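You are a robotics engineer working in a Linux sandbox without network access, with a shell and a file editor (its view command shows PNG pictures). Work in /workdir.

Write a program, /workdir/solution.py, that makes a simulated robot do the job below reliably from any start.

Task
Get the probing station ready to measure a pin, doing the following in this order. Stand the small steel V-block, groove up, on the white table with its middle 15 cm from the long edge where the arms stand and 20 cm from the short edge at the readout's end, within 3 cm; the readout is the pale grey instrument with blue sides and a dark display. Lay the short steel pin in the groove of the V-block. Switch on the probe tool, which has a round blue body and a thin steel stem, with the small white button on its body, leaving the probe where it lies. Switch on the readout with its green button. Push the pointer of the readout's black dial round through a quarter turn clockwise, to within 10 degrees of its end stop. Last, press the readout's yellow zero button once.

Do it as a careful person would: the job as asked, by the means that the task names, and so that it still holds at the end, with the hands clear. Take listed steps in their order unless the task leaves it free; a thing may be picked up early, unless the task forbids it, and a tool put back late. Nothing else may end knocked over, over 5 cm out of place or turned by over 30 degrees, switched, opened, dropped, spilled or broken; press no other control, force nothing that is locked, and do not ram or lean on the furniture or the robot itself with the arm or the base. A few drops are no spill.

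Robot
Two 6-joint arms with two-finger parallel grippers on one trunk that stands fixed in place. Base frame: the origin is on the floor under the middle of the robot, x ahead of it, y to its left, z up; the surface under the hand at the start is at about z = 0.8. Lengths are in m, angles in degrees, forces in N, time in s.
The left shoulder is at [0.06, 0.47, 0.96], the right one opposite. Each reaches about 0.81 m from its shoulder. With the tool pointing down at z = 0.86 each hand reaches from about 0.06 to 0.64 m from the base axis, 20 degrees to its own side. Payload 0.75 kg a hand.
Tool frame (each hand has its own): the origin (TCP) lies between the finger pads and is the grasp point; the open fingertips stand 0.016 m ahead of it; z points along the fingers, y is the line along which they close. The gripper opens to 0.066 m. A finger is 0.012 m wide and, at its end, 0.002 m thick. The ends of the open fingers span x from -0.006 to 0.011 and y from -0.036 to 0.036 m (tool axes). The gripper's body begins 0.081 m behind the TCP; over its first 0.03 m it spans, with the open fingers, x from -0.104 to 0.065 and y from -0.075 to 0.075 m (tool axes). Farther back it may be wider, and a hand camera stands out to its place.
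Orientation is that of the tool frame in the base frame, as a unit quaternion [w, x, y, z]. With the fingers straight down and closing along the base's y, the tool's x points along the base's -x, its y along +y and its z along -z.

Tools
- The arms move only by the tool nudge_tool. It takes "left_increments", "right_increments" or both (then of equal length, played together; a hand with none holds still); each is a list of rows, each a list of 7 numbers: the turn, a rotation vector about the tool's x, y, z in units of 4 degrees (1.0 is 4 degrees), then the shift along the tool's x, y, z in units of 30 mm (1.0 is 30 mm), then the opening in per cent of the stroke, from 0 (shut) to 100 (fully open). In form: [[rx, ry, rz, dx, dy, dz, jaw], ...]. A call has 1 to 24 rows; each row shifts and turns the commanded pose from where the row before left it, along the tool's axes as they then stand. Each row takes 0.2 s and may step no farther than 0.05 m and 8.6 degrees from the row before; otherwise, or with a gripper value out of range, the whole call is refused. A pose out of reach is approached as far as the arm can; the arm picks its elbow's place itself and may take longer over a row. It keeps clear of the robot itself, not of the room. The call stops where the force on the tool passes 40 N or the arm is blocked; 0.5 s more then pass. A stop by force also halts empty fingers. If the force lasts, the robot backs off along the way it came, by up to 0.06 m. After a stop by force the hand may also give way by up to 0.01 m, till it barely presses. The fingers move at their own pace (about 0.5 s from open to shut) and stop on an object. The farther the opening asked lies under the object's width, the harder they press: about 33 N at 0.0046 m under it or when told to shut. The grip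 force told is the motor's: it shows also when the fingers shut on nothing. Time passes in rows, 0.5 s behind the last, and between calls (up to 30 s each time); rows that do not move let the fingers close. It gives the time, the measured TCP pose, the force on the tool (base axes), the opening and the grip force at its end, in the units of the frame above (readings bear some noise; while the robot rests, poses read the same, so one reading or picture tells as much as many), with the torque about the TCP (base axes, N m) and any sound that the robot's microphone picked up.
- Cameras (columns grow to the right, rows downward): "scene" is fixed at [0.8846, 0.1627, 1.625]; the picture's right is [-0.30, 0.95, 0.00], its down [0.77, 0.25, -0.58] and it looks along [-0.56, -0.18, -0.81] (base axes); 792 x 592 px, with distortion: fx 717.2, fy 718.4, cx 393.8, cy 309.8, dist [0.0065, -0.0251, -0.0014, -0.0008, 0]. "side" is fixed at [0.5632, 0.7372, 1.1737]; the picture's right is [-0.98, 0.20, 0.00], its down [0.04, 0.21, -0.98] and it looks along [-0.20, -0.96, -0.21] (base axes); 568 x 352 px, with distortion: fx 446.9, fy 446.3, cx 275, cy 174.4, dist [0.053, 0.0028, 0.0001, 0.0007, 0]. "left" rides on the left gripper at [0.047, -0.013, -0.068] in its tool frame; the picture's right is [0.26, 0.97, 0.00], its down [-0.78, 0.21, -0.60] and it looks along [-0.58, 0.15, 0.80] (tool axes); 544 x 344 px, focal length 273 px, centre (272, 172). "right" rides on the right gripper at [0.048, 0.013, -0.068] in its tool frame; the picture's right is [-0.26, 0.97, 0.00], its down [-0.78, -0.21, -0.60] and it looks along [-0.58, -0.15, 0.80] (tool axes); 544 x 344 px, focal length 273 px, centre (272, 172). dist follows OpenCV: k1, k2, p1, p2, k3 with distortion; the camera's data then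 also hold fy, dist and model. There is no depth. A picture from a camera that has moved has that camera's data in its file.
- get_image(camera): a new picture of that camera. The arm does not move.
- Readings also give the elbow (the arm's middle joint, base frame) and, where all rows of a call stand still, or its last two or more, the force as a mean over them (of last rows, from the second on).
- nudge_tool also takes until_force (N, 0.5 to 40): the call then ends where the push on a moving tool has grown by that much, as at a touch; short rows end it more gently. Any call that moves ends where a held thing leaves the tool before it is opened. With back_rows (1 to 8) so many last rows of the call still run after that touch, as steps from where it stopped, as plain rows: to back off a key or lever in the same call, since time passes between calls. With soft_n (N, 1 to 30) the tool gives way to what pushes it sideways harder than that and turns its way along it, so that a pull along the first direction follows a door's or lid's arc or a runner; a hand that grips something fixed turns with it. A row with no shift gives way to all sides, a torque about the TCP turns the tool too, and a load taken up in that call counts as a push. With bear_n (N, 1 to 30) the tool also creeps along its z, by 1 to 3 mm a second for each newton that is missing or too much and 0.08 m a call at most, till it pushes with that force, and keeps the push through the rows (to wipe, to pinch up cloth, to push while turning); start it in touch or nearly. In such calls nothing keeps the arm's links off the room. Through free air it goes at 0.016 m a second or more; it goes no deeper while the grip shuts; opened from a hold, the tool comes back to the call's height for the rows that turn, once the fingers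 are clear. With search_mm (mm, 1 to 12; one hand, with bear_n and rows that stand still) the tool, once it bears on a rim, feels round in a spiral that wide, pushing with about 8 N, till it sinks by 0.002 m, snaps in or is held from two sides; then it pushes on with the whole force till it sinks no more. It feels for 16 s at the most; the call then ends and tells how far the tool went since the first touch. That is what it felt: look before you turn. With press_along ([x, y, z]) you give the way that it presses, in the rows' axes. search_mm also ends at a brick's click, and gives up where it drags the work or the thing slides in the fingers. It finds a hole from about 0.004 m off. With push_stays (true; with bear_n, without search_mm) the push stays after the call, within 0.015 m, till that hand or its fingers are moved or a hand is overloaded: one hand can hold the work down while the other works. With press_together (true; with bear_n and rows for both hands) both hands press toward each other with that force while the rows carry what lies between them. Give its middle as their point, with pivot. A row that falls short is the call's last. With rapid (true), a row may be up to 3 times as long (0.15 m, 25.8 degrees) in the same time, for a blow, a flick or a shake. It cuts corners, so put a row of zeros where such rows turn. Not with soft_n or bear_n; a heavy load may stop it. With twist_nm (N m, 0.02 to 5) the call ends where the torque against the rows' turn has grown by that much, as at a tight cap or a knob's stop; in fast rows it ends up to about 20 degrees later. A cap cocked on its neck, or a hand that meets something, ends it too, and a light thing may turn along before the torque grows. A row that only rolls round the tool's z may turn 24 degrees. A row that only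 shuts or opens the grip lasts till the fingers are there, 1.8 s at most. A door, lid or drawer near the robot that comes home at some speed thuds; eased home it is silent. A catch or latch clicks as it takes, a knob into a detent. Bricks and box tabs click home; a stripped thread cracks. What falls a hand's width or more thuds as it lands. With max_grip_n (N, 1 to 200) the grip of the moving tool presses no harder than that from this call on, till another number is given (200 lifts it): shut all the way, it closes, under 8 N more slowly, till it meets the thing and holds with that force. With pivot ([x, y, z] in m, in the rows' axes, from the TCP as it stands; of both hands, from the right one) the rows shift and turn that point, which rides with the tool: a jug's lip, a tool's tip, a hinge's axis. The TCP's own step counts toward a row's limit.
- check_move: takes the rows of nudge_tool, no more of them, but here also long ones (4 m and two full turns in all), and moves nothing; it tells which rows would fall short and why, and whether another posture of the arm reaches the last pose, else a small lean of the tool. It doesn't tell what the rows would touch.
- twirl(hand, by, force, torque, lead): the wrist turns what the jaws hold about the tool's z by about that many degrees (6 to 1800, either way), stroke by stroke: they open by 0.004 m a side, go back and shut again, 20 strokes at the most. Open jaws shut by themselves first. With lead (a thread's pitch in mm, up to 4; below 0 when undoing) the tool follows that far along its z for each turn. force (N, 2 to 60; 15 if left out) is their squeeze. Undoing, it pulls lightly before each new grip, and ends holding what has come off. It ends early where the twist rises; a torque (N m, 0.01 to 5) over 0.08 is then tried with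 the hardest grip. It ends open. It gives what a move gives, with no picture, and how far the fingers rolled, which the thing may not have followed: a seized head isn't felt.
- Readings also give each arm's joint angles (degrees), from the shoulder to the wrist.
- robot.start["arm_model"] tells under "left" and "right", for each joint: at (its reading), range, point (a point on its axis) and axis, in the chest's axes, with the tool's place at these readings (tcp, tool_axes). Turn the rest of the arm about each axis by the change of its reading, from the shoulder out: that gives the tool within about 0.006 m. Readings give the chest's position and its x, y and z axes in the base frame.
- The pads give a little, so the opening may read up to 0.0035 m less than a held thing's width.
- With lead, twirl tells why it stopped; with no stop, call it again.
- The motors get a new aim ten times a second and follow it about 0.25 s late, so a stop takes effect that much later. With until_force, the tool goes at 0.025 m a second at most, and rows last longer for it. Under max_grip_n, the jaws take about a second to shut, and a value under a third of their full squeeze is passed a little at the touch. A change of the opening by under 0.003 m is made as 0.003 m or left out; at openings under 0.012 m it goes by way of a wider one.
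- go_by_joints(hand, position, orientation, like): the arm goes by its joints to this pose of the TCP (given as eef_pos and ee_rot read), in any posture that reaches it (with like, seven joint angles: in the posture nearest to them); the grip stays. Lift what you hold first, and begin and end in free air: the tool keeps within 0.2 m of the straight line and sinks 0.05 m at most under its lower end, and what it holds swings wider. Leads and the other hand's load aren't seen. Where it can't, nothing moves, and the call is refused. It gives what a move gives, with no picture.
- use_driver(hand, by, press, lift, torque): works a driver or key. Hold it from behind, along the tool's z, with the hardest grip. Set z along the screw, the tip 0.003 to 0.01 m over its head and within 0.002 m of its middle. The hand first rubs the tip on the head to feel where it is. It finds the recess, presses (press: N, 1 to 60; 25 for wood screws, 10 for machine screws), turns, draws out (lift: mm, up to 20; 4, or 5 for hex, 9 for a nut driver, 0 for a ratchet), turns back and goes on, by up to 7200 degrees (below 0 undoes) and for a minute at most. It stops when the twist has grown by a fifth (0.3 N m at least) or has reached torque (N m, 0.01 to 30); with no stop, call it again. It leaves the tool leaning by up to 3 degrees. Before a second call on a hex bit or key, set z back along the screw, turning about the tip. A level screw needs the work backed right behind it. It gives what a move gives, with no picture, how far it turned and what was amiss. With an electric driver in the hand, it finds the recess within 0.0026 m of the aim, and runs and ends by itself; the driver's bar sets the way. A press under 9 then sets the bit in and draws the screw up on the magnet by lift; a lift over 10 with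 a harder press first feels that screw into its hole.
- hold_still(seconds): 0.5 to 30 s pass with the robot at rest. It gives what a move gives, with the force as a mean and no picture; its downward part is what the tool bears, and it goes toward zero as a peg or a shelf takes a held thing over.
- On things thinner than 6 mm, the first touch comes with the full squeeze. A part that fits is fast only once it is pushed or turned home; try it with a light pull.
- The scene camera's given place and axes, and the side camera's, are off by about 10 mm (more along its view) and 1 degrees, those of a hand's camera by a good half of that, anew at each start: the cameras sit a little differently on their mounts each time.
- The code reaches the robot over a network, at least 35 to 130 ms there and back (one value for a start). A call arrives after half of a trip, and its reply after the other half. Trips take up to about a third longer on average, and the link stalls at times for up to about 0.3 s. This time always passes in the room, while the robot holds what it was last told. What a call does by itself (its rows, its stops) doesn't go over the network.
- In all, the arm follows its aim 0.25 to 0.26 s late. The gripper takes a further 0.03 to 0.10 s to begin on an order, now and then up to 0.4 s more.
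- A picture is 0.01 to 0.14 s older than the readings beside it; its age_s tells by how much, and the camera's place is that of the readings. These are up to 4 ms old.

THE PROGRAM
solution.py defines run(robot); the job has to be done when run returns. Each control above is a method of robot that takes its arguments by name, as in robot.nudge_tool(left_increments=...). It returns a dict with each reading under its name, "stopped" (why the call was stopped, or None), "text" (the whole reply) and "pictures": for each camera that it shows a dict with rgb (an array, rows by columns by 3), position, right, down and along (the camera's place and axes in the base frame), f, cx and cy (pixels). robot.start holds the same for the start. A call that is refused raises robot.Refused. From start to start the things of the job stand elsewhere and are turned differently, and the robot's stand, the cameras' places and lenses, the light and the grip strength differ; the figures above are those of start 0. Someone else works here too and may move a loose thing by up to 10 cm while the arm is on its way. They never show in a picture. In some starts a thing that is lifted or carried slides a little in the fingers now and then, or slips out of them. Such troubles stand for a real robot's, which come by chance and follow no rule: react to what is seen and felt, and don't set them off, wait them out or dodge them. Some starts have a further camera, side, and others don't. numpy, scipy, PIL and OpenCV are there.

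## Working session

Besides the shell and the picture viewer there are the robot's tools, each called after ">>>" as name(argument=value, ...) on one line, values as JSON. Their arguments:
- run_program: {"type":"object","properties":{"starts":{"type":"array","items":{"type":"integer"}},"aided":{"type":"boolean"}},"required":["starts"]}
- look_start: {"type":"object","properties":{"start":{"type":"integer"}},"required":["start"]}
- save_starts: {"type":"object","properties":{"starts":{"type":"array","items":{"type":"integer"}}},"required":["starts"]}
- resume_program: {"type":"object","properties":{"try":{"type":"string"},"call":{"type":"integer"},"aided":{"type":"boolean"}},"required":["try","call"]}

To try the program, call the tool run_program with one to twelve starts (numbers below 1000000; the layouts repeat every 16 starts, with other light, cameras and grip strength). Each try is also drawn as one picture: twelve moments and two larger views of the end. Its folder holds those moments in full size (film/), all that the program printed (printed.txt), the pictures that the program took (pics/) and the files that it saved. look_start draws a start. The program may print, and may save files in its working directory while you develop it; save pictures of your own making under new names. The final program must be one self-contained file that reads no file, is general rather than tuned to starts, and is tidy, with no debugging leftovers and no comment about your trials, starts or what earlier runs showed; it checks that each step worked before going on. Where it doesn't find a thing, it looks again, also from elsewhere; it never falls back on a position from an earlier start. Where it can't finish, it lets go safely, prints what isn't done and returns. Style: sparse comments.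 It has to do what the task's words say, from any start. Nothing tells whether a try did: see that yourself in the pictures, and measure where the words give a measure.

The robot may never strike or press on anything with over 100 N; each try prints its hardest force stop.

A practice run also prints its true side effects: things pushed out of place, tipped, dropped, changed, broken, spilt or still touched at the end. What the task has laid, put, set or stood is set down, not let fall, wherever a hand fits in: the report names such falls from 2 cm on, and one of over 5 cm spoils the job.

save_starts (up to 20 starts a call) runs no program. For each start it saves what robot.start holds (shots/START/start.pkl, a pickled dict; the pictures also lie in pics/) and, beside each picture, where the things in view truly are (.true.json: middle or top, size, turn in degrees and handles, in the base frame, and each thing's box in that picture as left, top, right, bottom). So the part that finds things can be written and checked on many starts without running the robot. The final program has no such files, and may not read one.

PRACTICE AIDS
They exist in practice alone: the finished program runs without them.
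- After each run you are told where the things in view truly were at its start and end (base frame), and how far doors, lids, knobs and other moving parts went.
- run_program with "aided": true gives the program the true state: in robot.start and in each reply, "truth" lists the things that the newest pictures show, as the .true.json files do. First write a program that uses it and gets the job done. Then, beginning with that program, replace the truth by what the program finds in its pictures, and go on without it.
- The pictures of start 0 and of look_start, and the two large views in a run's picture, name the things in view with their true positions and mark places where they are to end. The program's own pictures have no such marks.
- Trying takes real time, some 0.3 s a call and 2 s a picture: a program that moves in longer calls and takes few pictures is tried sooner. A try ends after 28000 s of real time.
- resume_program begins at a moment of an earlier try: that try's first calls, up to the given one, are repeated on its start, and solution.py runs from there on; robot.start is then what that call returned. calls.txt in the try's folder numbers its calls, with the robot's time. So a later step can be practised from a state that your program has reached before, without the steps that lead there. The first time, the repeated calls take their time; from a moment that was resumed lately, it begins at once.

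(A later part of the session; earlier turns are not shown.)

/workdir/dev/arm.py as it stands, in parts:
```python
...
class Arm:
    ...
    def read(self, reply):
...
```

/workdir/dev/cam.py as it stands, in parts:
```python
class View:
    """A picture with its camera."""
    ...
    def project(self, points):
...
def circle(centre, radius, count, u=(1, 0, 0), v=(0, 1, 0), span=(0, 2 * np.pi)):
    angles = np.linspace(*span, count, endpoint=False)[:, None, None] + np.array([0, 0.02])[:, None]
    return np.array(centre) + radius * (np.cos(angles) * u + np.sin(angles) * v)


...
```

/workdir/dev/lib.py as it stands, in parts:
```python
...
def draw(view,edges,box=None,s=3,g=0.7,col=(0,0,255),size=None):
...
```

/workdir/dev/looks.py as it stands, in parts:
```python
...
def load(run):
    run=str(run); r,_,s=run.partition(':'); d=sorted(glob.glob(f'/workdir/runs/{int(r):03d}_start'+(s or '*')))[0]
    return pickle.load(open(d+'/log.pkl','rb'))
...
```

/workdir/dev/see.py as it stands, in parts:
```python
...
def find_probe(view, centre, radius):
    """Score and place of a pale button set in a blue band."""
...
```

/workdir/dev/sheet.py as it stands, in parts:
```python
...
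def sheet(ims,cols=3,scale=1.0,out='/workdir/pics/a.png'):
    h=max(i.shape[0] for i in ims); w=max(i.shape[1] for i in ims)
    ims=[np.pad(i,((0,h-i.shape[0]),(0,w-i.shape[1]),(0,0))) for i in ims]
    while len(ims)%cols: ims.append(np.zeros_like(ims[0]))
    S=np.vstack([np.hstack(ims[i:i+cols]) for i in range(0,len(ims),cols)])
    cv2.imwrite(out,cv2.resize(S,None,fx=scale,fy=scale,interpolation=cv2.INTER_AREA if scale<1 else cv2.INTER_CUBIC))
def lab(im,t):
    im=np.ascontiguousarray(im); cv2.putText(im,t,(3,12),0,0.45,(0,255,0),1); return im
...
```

>>> run_program(starts=[1008,1009,1010,1011,1012,1013,1014,1015])

```text
start 1008: the program ran to its end; ended at 273 s after 163 calls; force stops 0; side effects: none; picture: runs/027_start1008/film.png
truly, at the start (base frame, m): vee block middle [0.428, -0.11, 0.816], turned 175.0 degrees; table readout end top [0.38, -0.08, 0.8], turned -90.0 degrees; steel dowel pin middle [0.32, -0.05, 0.804], turned -90.0 degrees; probe power button middle [0.526, 0.19, 0.865], slid to -0.0 (shut 0.0, open 0.002); readout power button middle [0.647, 0.191, 0.918], slid to -0.0 (shut 0.0, open 0.002); readout mode dial middle [0.652, 0.078, 0.924], turned to 0.0 degrees (shut 0.0, open 90.0); readout zero button middle [0.647, 0.143, 0.918], slid to -0.0 (shut 0.0, open 0.002); probe roller middle [0.365, 0.19, 0.832], turned to -0.0 degrees (shut 0.0, open 360.0); marker pen middle [0.35, -0.5, 0.809], turned -90.0 degrees; masking tape middle [0.35, -0.35, 0.812], turned -90.0 degrees; probe tool middle [0.452, 0.19, 0.832], turned -90.0 degrees; reference ball middle [0.53, -0.3, 0.844], turned -90.0 degrees
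truly, at the end (base frame, m): vee block middle [0.371, 0.074, 0.816], turned -140.0 degrees; table readout end top [0.38, -0.08, 0.8], turned -90.0 degrees; steel dowel pin middle [0.376, 0.068, 0.824], turned 40.0 degrees; probe power button middle [0.526, 0.191, 0.865], slid to -0.0 (shut 0.0, open 0.002); readout power button middle [0.647, 0.191, 0.918], slid to -0.0 (shut 0.0, open 0.002); readout mode dial middle [0.652, 0.078, 0.924], turned to 90.0 degrees (shut 0.0, open 90.0); readout zero button middle [0.647, 0.143, 0.918], slid to -0.0 (shut 0.0, open 0.002); marker pen middle [0.35, -0.5, 0.809], turned -90.0 degrees; masking tape middle [0.35, -0.35, 0.812], turned -90.0 degrees; probe roller middle [0.365, 0.19, 0.832], turned to -0.0 degrees (shut 0.0, open 360.0); reference ball middle [0.53, -0.3, 0.844], turned -90.0 degrees; eraser middle [0.3, -0.17, 0.806], turned -90.0 degrees
truly, parts that move: probe power button slides from 0 (shut) to 2 (open) mm: -0 at the start, -0 to 2 on the way, -0 at the end; readout power button slides from 0 (shut) to 2 (open) mm: -0 at the start, -0 to 2 on the way, -0 at the end; readout mode dial turns from 0 (shut) to 90 (open) degrees: 0 at the start, 0 to 90 on the way, 90 at the end; readout zero button slides from 0 (shut) to 2 (open) mm: -0 at the start, -0 to 1.2 on the way, -0 at the end; probe roller turns from 0 (shut) to 360 (open) degrees: -0 at the start, -0 to -0 on the way, -0 at the end; bench supply switch turns from 0 (shut) to 90 (open) degrees: 90 at the start, 90 to 90 on the way, 90 at the end

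start 1009: the program ran to its end; ended at 234 s after 137 calls; force stops 0; side effects: none; picture: runs/027_start1009/film.png
truly, at the start (base frame, m): vee block middle [0.422, -0.137, 0.816], turned 45.0 degrees; table readout end top [0.38, -0.13, 0.8], turned -90.0 degrees; steel dowel pin middle [0.32, -0.1, 0.804], turned -90.0 degrees; probe power button middle [0.527, 0.14, 0.865], slid to -0.0 (shut 0.0, open 0.002); readout power button middle [0.647, 0.141, 0.918], slid to -0.0 (shut 0.0, open 0.002); readout mode dial middle [0.652, 0.028, 0.924], turned to 0.0 degrees (shut 0.0, open 90.0); readout zero button middle [0.647, 0.093, 0.918], slid to -0.0 (shut 0.0, open 0.002); probe roller middle [0.365, 0.14, 0.832], turned to -0.0 degrees (shut 0.0, open 360.0); eraser middle [0.3, -0.22, 0.806], turned -90.0 degrees; probe tool middle [0.452, 0.14, 0.832], turned -90.0 degrees
truly, at the end (base frame, m): vee block middle [0.379, 0.038, 0.816], turned 151.0 degrees; table readout end top [0.38, -0.13, 0.8], turned -90.0 degrees; steel dowel pin middle [0.379, 0.038, 0.823], turned -29.0 degrees; probe power button middle [0.527, 0.139, 0.865], slid to -0.0 (shut 0.0, open 0.002); readout power button middle [0.647, 0.141, 0.918], slid to -0.0 (shut 0.0, open 0.002); readout mode dial middle [0.652, 0.028, 0.924], turned to 90.0 degrees (shut 0.0, open 90.0); readout zero button middle [0.647, 0.093, 0.918], slid to -0.0 (shut 0.0, open 0.002); masking tape middle [0.35, -0.4, 0.812], turned -90.0 degrees; marker pen middle [0.35, -0.55, 0.809], turned -90.0 degrees; eraser middle [0.3, -0.22, 0.806], turned -90.0 degrees; reference ball middle [0.53, -0.35, 0.844], turned -90.0 degrees
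truly, parts that move: probe power button slides from 0 (shut) to 2 (open) mm: -0 at the start, -0 to 2 on the way, -0 at the end; readout power button slides from 0 (shut) to 2 (open) mm: -0 at the start, -0 to 1.7 on the way, -0 at the end; readout mode dial turns from 0 (shut) to 90 (open) degrees: 0 at the start, 0 to 90 on the way, 90 at the end; readout zero button slides from 0 (shut) to 2 (open) mm: -0 at the start, -0 to 1.8 on the way, -0 at the end; probe roller turns from 0 (shut) to 360 (open) degrees: -0 at the start, -0 to -0 on the way, -0 at the end

start 1010: the program ran to its end; ended at 237 s after 144 calls; force stops 0; side effects: none; picture: runs/027_start1010/film.png
truly, at the start (base frame, m): vee block middle [0.494, 0.024, 0.816], turned -4.0 degrees; table readout end top [0.38, -0.08, 0.8], turned -90.0 degrees; steel dowel pin middle [0.32, -0.05, 0.804], turned -90.0 degrees; probe power button middle [0.526, 0.19, 0.865], slid to -0.0 (shut 0.0, open 0.002); readout power button middle [0.647, 0.191, 0.918], slid to -0.0 (shut 0.0, open 0.002); readout mode dial middle [0.652, 0.078, 0.924], turned to 0.0 degrees (shut 0.0, open 90.0); readout zero button middle [0.647, 0.143, 0.918], slid to -0.0 (shut 0.0, open 0.002); probe roller middle [0.365, 0.19, 0.832], turned to -0.0 degrees (shut 0.0, open 360.0); marker pen middle [0.35, -0.5, 0.809], turned -90.0 degrees; masking tape middle [0.35, -0.35, 0.812], turned -90.0 degrees; probe tool middle [0.452, 0.19, 0.832], turned -90.0 degrees; reference ball middle [0.53, -0.3, 0.844], turned -90.0 degrees
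truly, at the end (base frame, m): vee block middle [0.39, 0.092, 0.816], turned 3.0 degrees; table readout end top [0.38, -0.08, 0.8], turned -90.0 degrees; steel dowel pin middle [0.39, 0.091, 0.823], turned -177.0 degrees; probe power button middle [0.526, 0.19, 0.865], slid to -0.0 (shut 0.0, open 0.002); readout power button middle [0.647, 0.191, 0.918], slid to -0.0 (shut 0.0, open 0.002); readout mode dial middle [0.652, 0.078, 0.924], turned to 90.0 degrees (shut 0.0, open 90.0); readout zero button middle [0.647, 0.143, 0.918], slid to -0.0 (shut 0.0, open 0.002); marker pen middle [0.35, -0.5, 0.809], turned -90.0 degrees; masking tape middle [0.35, -0.35, 0.812], turned -90.0 degrees; probe roller middle [0.365, 0.19, 0.832], turned to -0.0 degrees (shut 0.0, open 360.0); reference ball middle [0.53, -0.3, 0.844], turned -90.0 degrees
truly, parts that move: probe power button slides from 0 (shut) to 2 (open) mm: -0 at the start, -0 to 2 on the way, -0 at the end; readout power button slides from 0 (shut) to 2 (open) mm: -0 at the start, -0 to 2 on the way, -0 at the end; readout mode dial turns from 0 (shut) to 90 (open) degrees: 0 at the start, 0 to 90 on the way, 90 at the end; readout zero button slides from 0 (shut) to 2 (open) mm: -0 at the start, -0 to 2 on the way, -0 at the end; probe roller turns from 0 (shut) to 360 (open) degrees: -0 at the start, -0 to -0 on the way, -0 at the end

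start 1011: the program ran to its end; ended at 272 s after 164 calls; force stops 0; side effects: none; picture: runs/027_start1011/film.png
truly, at the start (base frame, m): vee block middle [0.385, -0.041, 0.816], turned -91.0 degrees; table readout end top [0.38, -0.08, 0.8], turned -90.0 degrees; steel dowel pin middle [0.32, -0.05, 0.804], turned -90.0 degrees; probe power button middle [0.527, 0.19, 0.865], slid to -0.0 (shut 0.0, open 0.002); readout power button middle [0.647, 0.191, 0.918], slid to -0.0 (shut 0.0, open 0.002); readout mode dial middle [0.652, 0.078, 0.924], turned to 0.0 degrees (shut 0.0, open 90.0); readout zero button middle [0.647, 0.143, 0.918], slid to -0.0 (shut 0.0, open 0.002); probe roller middle [0.365, 0.19, 0.832], turned to -0.0 degrees (shut 0.0, open 360.0); eraser middle [0.3, -0.17, 0.806], turned -90.0 degrees; probe tool middle [0.452, 0.19, 0.832], turned -90.0 degrees
truly, at the end (base frame, m): vee block middle [0.374, 0.077, 0.816], turned 39.0 degrees; table readout end top [0.38, -0.08, 0.8], turned -90.0 degrees; steel dowel pin middle [0.378, 0.073, 0.824], turned 39.0 degrees; probe power button middle [0.527, 0.19, 0.865], slid to -0.0 (shut 0.0, open 0.002); readout power button middle [0.647, 0.191, 0.918], slid to -0.0 (shut 0.0, open 0.002); readout mode dial middle [0.652, 0.078, 0.924], turned to 90.0 degrees (shut 0.0, open 90.0); readout zero button middle [0.647, 0.143, 0.918], slid to -0.0 (shut 0.0, open 0.002); marker pen middle [0.35, -0.5, 0.809], turned -90.0 degrees; masking tape middle [0.35, -0.35, 0.812], turned -90.0 degrees; probe roller middle [0.365, 0.19, 0.832], turned to -0.0 degrees (shut 0.0, open 360.0); reference ball middle [0.53, -0.3, 0.844], turned -90.0 degrees
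truly, parts that move: probe power button slides from 0 (shut) to 2 (open) mm: -0 at the start, -0 to 0.9 on the way, -0 at the end; readout power button slides from 0 (shut) to 2 (open) mm: -0 at the start, -0 to 1.2 on the way, -0 at the end; readout mode dial turns from 0 (shut) to 90 (open) degrees: 0 at the start, 0 to 90 on the way, 90 at the end; readout zero button slides from 0 (shut) to 2 (open) mm: -0 at the start, -0 to 1.3 on the way, -0 at the end; probe roller turns from 0 (shut) to 360 (open) degrees: -0 at the start, -0 to -0 on the way, -0 at the end; bench supply switch turns from 0 (shut) to 90 (open) degrees: 90 at the start, 90 to 90 on the way, 90 at the end

start 1012: the program ran to its end; ended at 223 s after 136 calls; force stops 0; side effects: none; picture: runs/027_start1012/film.png
truly, at the start (base frame, m): vee block middle [0.411, -0.122, 0.816], turned 148.0 degrees; table readout end top [0.38, -0.08, 0.8], turned -90.0 degrees; steel dowel pin middle [0.32, -0.05, 0.804], turned -90.0 degrees; probe power button middle [0.526, 0.19, 0.865], slid to -0.0 (shut 0.0, open 0.002); readout power button middle [0.647, 0.191, 0.918], slid to -0.0 (shut 0.0, open 0.002); readout mode dial middle [0.652, 0.078, 0.924], turned to 0.0 degrees (shut 0.0, open 90.0); readout zero button middle [0.647, 0.143, 0.918], slid to -0.0 (shut 0.0, open 0.002); probe roller middle [0.365, 0.19, 0.832], turned to -0.0 degrees (shut 0.0, open 360.0); marker pen middle [0.35, -0.5, 0.809], turned -90.0 degrees; masking tape middle [0.35, -0.35, 0.812], turned -90.0 degrees; probe tool middle [0.452, 0.19, 0.832], turned -90.0 degrees; reference ball middle [0.53, -0.3, 0.844], turned -90.0 degrees
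truly, at the end (base frame, m): vee block middle [0.374, 0.077, 0.816], turned 169.0 degrees; table readout end top [0.38, -0.08, 0.8], turned -90.0 degrees; steel dowel pin middle [0.374, 0.075, 0.823], turned 169.0 degrees; probe power button middle [0.526, 0.189, 0.865], slid to -0.0 (shut 0.0, open 0.002); readout power button middle [0.647, 0.191, 0.918], slid to -0.0 (shut 0.0, open 0.002); readout mode dial middle [0.652, 0.078, 0.924], turned to 90.0 degrees (shut 0.0, open 90.0); readout zero button middle [0.647, 0.143, 0.918], slid to -0.0 (shut 0.0, open 0.002); marker pen middle [0.35, -0.5, 0.809], turned -90.0 degrees; masking tape middle [0.35, -0.35, 0.812], turned -90.0 degrees; probe roller middle [0.365, 0.19, 0.832], turned to 0.0 degrees (shut 0.0, open 360.0); reference ball middle [0.53, -0.3, 0.844], turned -90.0 degrees
truly, parts that move: probe power button slides from 0 (shut) to 2 (open) mm: -0 at the start, -0 to 1.1 on the way, -0 at the end; readout power button slides from 0 (shut) to 2 (open) mm: -0 at the start, -0 to 1.9 on the way, -0 at the end; readout mode dial turns from 0 (shut) to 90 (open) degrees: 0 at the start, 0 to 90 on the way, 90 at the end; readout zero button slides from 0 (shut) to 2 (open) mm: -0 at the start, -0 to 2 on the way, -0 at the end; probe roller turns from 0 (shut) to 360 (open) degrees: -0 at the start, -0 to -0 on the way, 0 at the end; bench supply switch turns from 0 (shut) to 90 (open) degrees: 90 at the start, 90 to 90 on the way, 90 at the end

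start 1013: the program ran to its end; ended at 275 s after 155 calls; force stops 0; side effects: none; picture: runs/027_start1013/film.png
truly, at the start (base frame, m): vee block middle [0.58, 0.054, 0.816], turned -97.0 degrees; table readout end top [0.608, -0.071, 0.8], turned -45.0 degrees; steel dowel pin middle [0.544, -0.092, 0.804], turned -45.0 degrees; probe power button middle [0.521, 0.224, 0.865], slid to -0.0 (shut 0.0, open 0.002); readout power button middle [0.605, 0.31, 0.918], slid to -0.0 (shut 0.0, open 0.002); readout mode dial middle [0.689, 0.233, 0.924], turned to 0.0 degrees (shut 0.0, open 90.0); readout zero button middle [0.639, 0.276, 0.918], slid to -0.0 (shut 0.0, open 0.002); probe roller middle [0.407, 0.11, 0.832], turned to -0.0 degrees (shut 0.0, open 360.0); probe tool middle [0.468, 0.171, 0.832], turned -45.0 degrees
truly, at the end (base frame, m): vee block middle [0.498, 0.054, 0.816], turned 171.0 degrees; table readout end top [0.608, -0.071, 0.8], turned -45.0 degrees; steel dowel pin middle [0.499, 0.06, 0.823], turned 171.0 degrees; probe power button middle [0.521, 0.223, 0.865], slid to -0.0 (shut 0.0, open 0.002); readout power button middle [0.605, 0.31, 0.918], slid to -0.0 (shut 0.0, open 0.002); readout mode dial middle [0.689, 0.233, 0.924], turned to 90.0 degrees (shut 0.0, open 90.0); readout zero button middle [0.639, 0.276, 0.918], slid to -0.0 (shut 0.0, open 0.002)
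truly, parts that move: probe power button slides from 0 (shut) to 2 (open) mm: -0 at the start, -0 to 2 on the way, -0 at the end; readout power button slides from 0 (shut) to 2 (open) mm: -0 at the start, -0 to 1 on the way, -0 at the end; readout mode dial turns from 0 (shut) to 90 (open) degrees: 0 at the start, 0 to 90 on the way, 90 at the end; readout zero button slides from 0 (shut) to 2 (open) mm: -0 at the start, -0 to 1.5 on the way, -0 at the end; probe roller turns from 0 (shut) to 360 (open) degrees: -0 at the start, -0 to -0 on the way, 0 at the end; bench supply switch turns from 0 (shut) to 90 (open) degrees: 90 at the start, 90 to 90 on the way, 90 at the end

start 1014: the program ran to its end; ended at 220 s after 134 calls; force stops 0; side effects: none; picture: runs/027_start1014/film.png
truly, at the start (base frame, m): vee block middle [0.486, -0.088, 0.816], turned 137.0 degrees; table readout end top [0.38, -0.08, 0.8], turned -90.0 degrees; steel dowel pin middle [0.32, -0.05, 0.804], turned -90.0 degrees; probe power button middle [0.527, 0.19, 0.865], slid to -0.0 (shut 0.0, open 0.002); readout power button middle [0.647, 0.191, 0.918], slid to -0.0 (shut 0.0, open 0.002); readout mode dial middle [0.652, 0.078, 0.924], turned to 0.0 degrees (shut 0.0, open 90.0); readout zero button middle [0.647, 0.143, 0.918], slid to -0.0 (shut 0.0, open 0.002); probe roller middle [0.365, 0.19, 0.832], turned to -0.0 degrees (shut 0.0, open 360.0); eraser middle [0.3, -0.17, 0.806], turned -90.0 degrees; probe tool middle [0.452, 0.19, 0.832], turned -90.0 degrees; masking tape middle [0.35, -0.35, 0.812], turned -90.0 degrees
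truly, at the end (base frame, m): vee block middle [0.384, 0.078, 0.816], turned 162.0 degrees; table readout end top [0.38, -0.08, 0.8], turned -90.0 degrees; steel dowel pin middle [0.384, 0.08, 0.823], turned -18.0 degrees; probe power button middle [0.527, 0.189, 0.865], slid to -0.0 (shut 0.0, open 0.002); readout power button middle [0.647, 0.191, 0.918], slid to -0.0 (shut 0.0, open 0.002); readout mode dial middle [0.652, 0.078, 0.924], turned to 90.0 degrees (shut 0.0, open 90.0); readout zero button middle [0.647, 0.143, 0.918], slid to -0.0 (shut 0.0, open 0.002); marker pen middle [0.35, -0.5, 0.809], turned -90.0 degrees; masking tape middle [0.35, -0.35, 0.812], turned -90.0 degrees; probe roller middle [0.365, 0.189, 0.832], turned to 0.0 degrees (shut 0.0, open 360.0); reference ball middle [0.53, -0.3, 0.844], turned -90.0 degrees
truly, parts that move: probe power button slides from 0 (shut) to 2 (open) mm: -0 at the start, -0 to 2 on the way, -0 at the end; readout power button slides from 0 (shut) to 2 (open) mm: -0 at the start, -0 to 1.8 on the way, -0 at the end; readout mode dial turns from 0 (shut) to 90 (open) degrees: 0 at the start, 0 to 90 on the way, 90 at the end; readout zero button slides from 0 (shut) to 2 (open) mm: -0 at the start, -0 to 1.1 on the way, -0 at the end; probe roller turns from 0 (shut) to 360 (open) degrees: -0 at the start, -0 to -0 on the way, 0 at the end; bench supply switch turns from 0 (shut) to 90 (open) degrees: 90 at the start, 90 to 90 on the way, 90 at the end

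start 1015: the program ran to its end; ended at 243 s after 141 calls; force stops 0; side effects: none; picture: runs/027_start1015/film.png
truly, at the start (base frame, m): vee block middle [0.647, -0.059, 0.816], turned -36.0 degrees; table readout end top [0.608, -0.071, 0.8], turned -45.0 degrees; steel dowel pin middle [0.544, -0.092, 0.804], turned -45.0 degrees; probe power button middle [0.521, 0.224, 0.865], slid to -0.0 (shut 0.0, open 0.002); readout power button middle [0.605, 0.31, 0.918], slid to -0.0 (shut 0.0, open 0.002); readout mode dial middle [0.689, 0.233, 0.924], turned to 0.0 degrees (shut 0.0, open 90.0); readout zero button middle [0.639, 0.276, 0.918], slid to -0.0 (shut 0.0, open 0.002); probe roller middle [0.407, 0.11, 0.832], turned to -0.0 degrees (shut 0.0, open 360.0); probe tool middle [0.468, 0.171, 0.832], turned -45.0 degrees
truly, at the end (base frame, m): vee block middle [0.5, 0.048, 0.816], turned -39.0 degrees; table readout end top [0.608, -0.071, 0.8], turned -45.0 degrees; steel dowel pin middle [0.498, 0.045, 0.823], turned -39.0 degrees; probe power button middle [0.52, 0.224, 0.865], slid to -0.0 (shut 0.0, open 0.002); readout power button middle [0.605, 0.31, 0.918], slid to -0.0 (shut 0.0, open 0.002); readout mode dial middle [0.689, 0.233, 0.924], turned to 90.0 degrees (shut 0.0, open 90.0); readout zero button middle [0.639, 0.276, 0.918], slid to -0.0 (shut 0.0, open 0.002)
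truly, parts that move: probe power button slides from 0 (shut) to 2 (open) mm: -0 at the start, -0 to 1.8 on the way, -0 at the end; readout power button slides from 0 (shut) to 2 (open) mm: -0 at the start, -0 to 1.1 on the way, -0 at the end; readout mode dial turns from 0 (shut) to 90 (open) degrees: 0 at the start, 0 to 90 on the way, 90 at the end; readout zero button slides from 0 (shut) to 2 (open) mm: -0 at the start, -0 to 2 on the way, -0 at the end; probe roller turns from 0 (shut) to 360 (open) degrees: -0 at the start, -0 to -0 on the way, 0 at the end; bench supply switch turns from 0 (shut) to 90 (open) degrees: 90 at the start, 90 to 90 on the way, 90 at the end
```

View /workdir/runs/027_start1008/film.png

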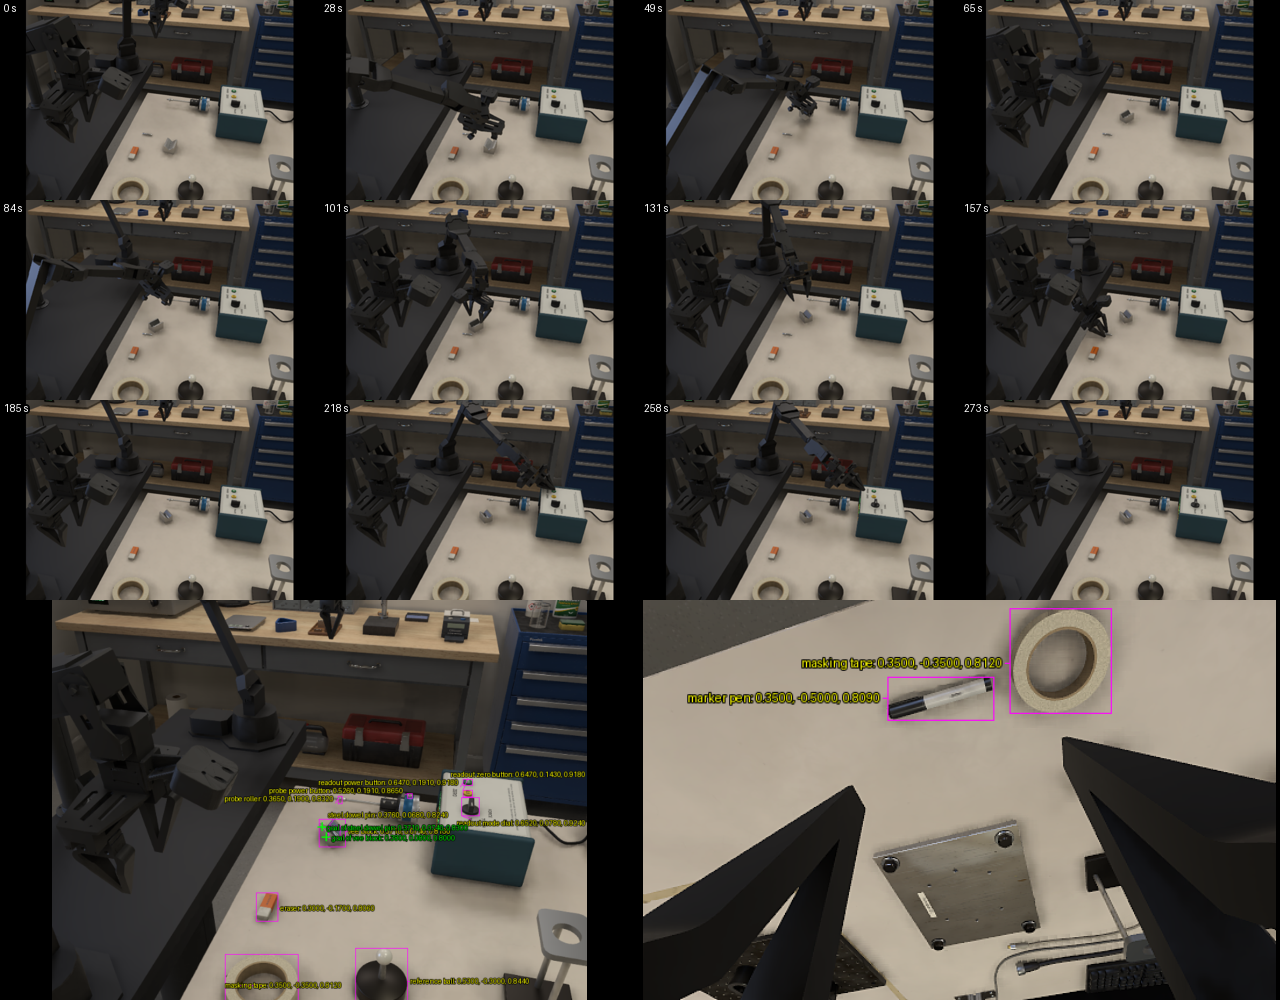

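```bash
cd /workdir/runs && ls 027_start1008 027_start1008/film; ls 027_start1008/pics | tr '\n' ' '; tail -32 027_start1008/calls.txt | cut -c1-200; wc -c 027_*/printed.txt
```

```text
027_start1008:
calls.txt
film
film.png
pics
printed.txt
solution.py

027_start1008/film:
00_0s.png
01_28s.png
02_49s.png
03_65s.png
04_84s.png
05_101s.png
06_131s.png
07_157s.png
08_185s.png
09_218s.png
10_258s.png
11_273s.png
000_left.json 000_left.png 000_right.json 000_right.png 000_scene.json 000_scene.png 000_side.json 000_side.png 005_left.json 005_left.png 013_right.json 013_right.png 016_right.json 016_right.png 041_left.json 041_left.png 049_right.json 049_right.png 054_scene.json 054_scene.png 058_left.json 058_left.png 061_left.json 061_left.png 080_left.json 080_left.png 083_left.json 083_left.png 089_left.json 089_left.png 091_left.json 091_left.png 107_left.json 107_left.png 117_left.json 117_left.png 121_scene.json 121_scene.png 124_left.json 124_left.png 126_left.json 126_left.png 135_left.json 135_left.png 137_left.json 137_left.png 144_left.json 144_left.png 146_left.json 146_left.png 157_left.json 157_left.png 161_left.json 161_left.png 182_left.json 182_left.png 184_left.json 184_left.png 193_scene.json 193_scene.png 132 231.1 s nudge_tool
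133 232.9 s nudge_tool
134 232.9 s get_image
135 235.9 s nudge_tool
136 238.1 s nudge_tool
137 239.8 s nudge_tool
138 240.9 s nudge_tool
139 242.1 s nudge_tool
140 243.2 s nudge_tool
141 244.4 s nudge_tool
142 245.5 s nudge_tool
143 246.6 s nudge_tool
144 247.8 s nudge_tool
145 248.9 s nudge_tool
146 250.1 s nudge_tool
147 251.2 s nudge_tool
148 252.2 s nudge_tool
149 253.4 s nudge_tool
150 255.2 s nudge_tool
151 257.2 s nudge_tool
152 258.5 s nudge_tool
153 258.5 s get_image
154 260.3 s nudge_tool
155 260.3 s get_image
156 262.7 s nudge_tool
157 264.6 s nudge_tool
158 266.2 s nudge_tool
159 267.5 s nudge_tool
160 269.1 s nudge_tool
161 270.2 s nudge_tool
162 272.7 s go_by_joints
163 272.8 s get_image
0 027_start1008/printed.txt
0 027_start1009/printed.txt
0 027_start1010/printed.txt
0 027_start1011/printed.txt
0 027_start1012/printed.txt
0 027_start1013/printed.txt
0 027_start1014/printed.txt
0 027_start1015/printed.txt
0 total
```

```bash
cd /workdir && export OMP_NUM_THREADS=1 && cat > dev/verify.py <<'E'
exec(open('/workdir/dev/lib.py').read())
import glob
ims=[]
for d in sorted(glob.glob(f'/workdir/runs/{int(sys.argv[1]):03d}_start*')):
    P=sorted(glob.glob(d+'/pics/*.png'))
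    P=[p for p in P if not os.path.basename(p).startswith('000')]
    info=[]
    for p in P:
        j=json.load(open(p[:-3]+'json')); j['rgb']=cv2.imread(p)[:,:,::-1]
        info.append((p,View(j),'scene' in p))
    hand=[(p,v) for p,v,s in info if not s]
    # the last picture with the probe's button close by, and all later ones
    k=None
    for i,(p,v) in enumerate(hand):
        c=v.p+0.12*v.R@[0,-0.33,0.94]
        if abs(c[2]-0.87)<0.025 and v.R[2,1]>-0.95:
            s,at=find_probe(v,c,0.03)
            if s>0.5: k,pt=i,at
    later=hand[k+1:]
    name=d.split('start')[1]
    v=hand[k][1]; c=v.project(pt)
    row=[lab(draw(v,circle(pt,0.0001,3),(c[0]-68,c[1]-58,136,86),2.25,g=0.9),name+' probe')]
    lit=[i for i,(p,v) in enumerate(later) if ((v.rgb[...,1]/v.white[1]>0.6)&(v.rgb[...,1]>1.3*v.rgb[...,0])).sum()>0]
    pick=[later[2],later[-1]]
    row+=[lab(cv2.resize(cv2.rotate(cv2.imread(p),cv2.ROTATE_180) if 0 else cv2.imread(p),(306,194)),f'{name} {os.path.basename(p)[:3]} of {len(later)}') for p,v in pick]
    row[0]=cv2.resize(row[0],(306,194)); ims+=row
    C=open(d+'/calls.txt').read().split('\n'); C=[c.split()[-1] for c in C if c.strip()]
    print(name,'panel pictures',len(later),'tail',''.join({'get_image':'I','nudge_tool':'n','go_by_joints':'J'}.get(c,'?') for c in C[-45:]))
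sheet(ims,6,1)
E
python3 dev/verify.py 27
```

```text
1008 panel pictures 6 tail InInnnnnnJnnInnInnnnnnnnnnnnnnnnnnInInnnnnnJI
1009 panel pictures 6 tail nInnnnnnJnnInnInnnnnnnnnnnnnnnnnInInnnnnnnnJI
1010 panel pictures 6 tail nInnnnnnJnnInnInnnnnnnnnnnnnnnnnnnInInnnnnnJI
1011 panel pictures 6 tail nnnJnnInnInnnnnnnnnnnnnnnnnnnnnInInnnnnnnnnJI
1012 panel pictures 6 tail nnnnnJnnInnInnnnnnnnnnnnnnnnnnnnInInnnnnnnnJI
1013 panel pictures 6 tail nnnnnJnnInnInnnnnnnnnnnnnnnnnnnnnnnInInnnnnJI
1014 panel pictures 6 tail nInInnnnnnJnnInnInnnnnnnnnnnnnnnnnInInnnnnnJI
1015 panel pictures 6 tail nnnnnJnnInnInnnnnnnnnnnnnnnnnnnnnnInInnnnnnJI
```

View /workdir/pics/a.png

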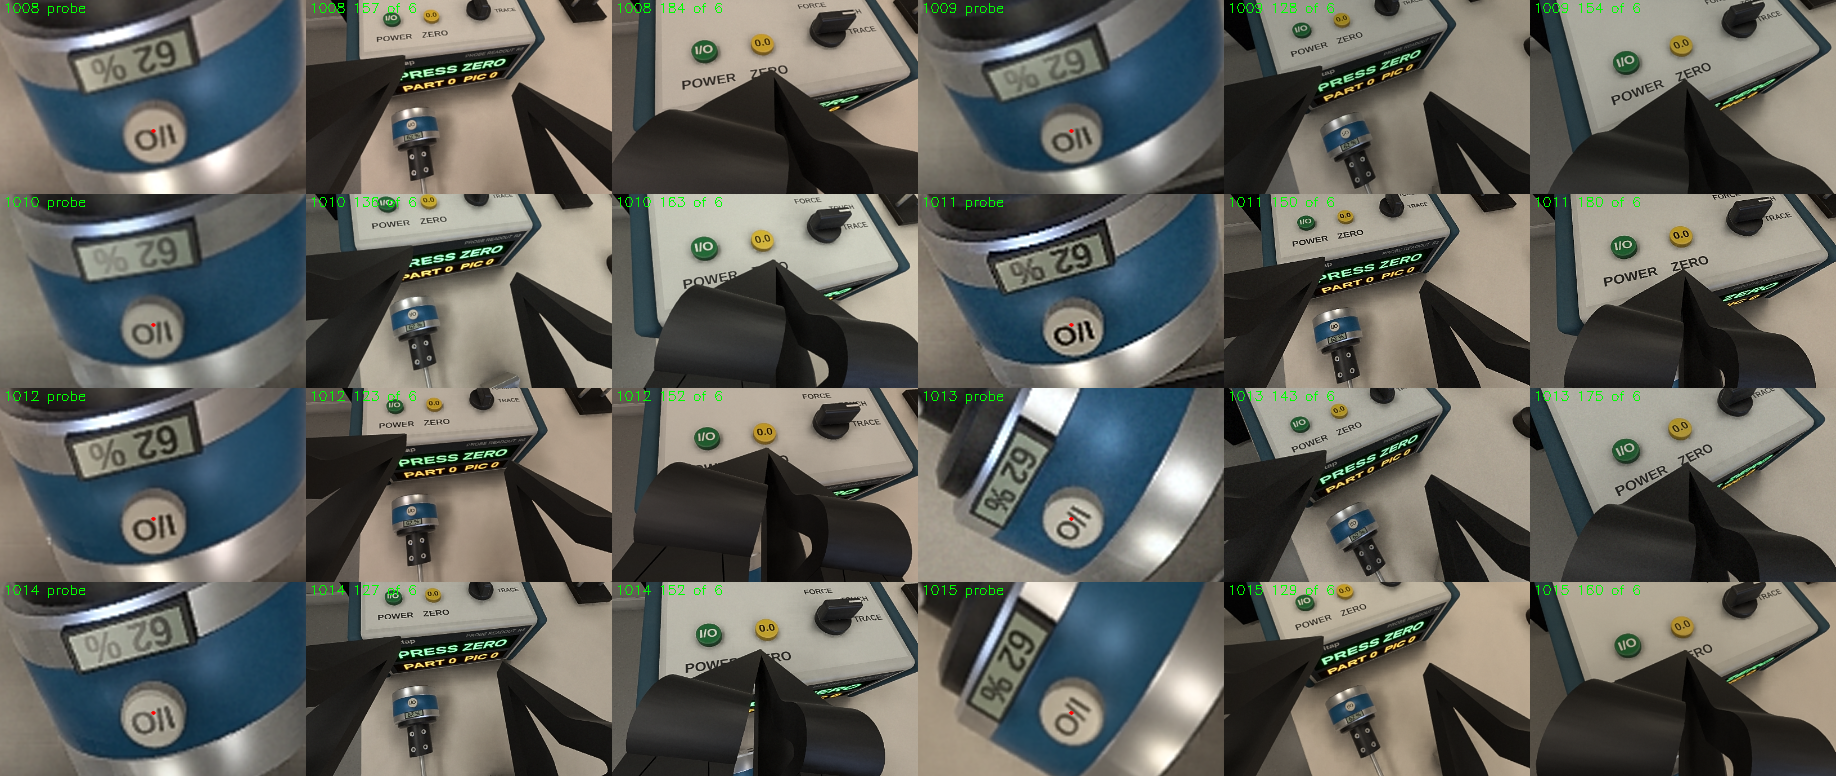

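```bash
cd /workdir && wc -l solution.py && md5sum solution.py && ls runs | tail -12
```

```text
1365 solution.py
bafd6f468fa247787943bb2a4577e763  solution.py
026_start14
026_start22
026_start6
026_start7
027_start1008
027_start1009
027_start1010
027_start1011
027_start1012
027_start1013
027_start1014
027_start1015
```

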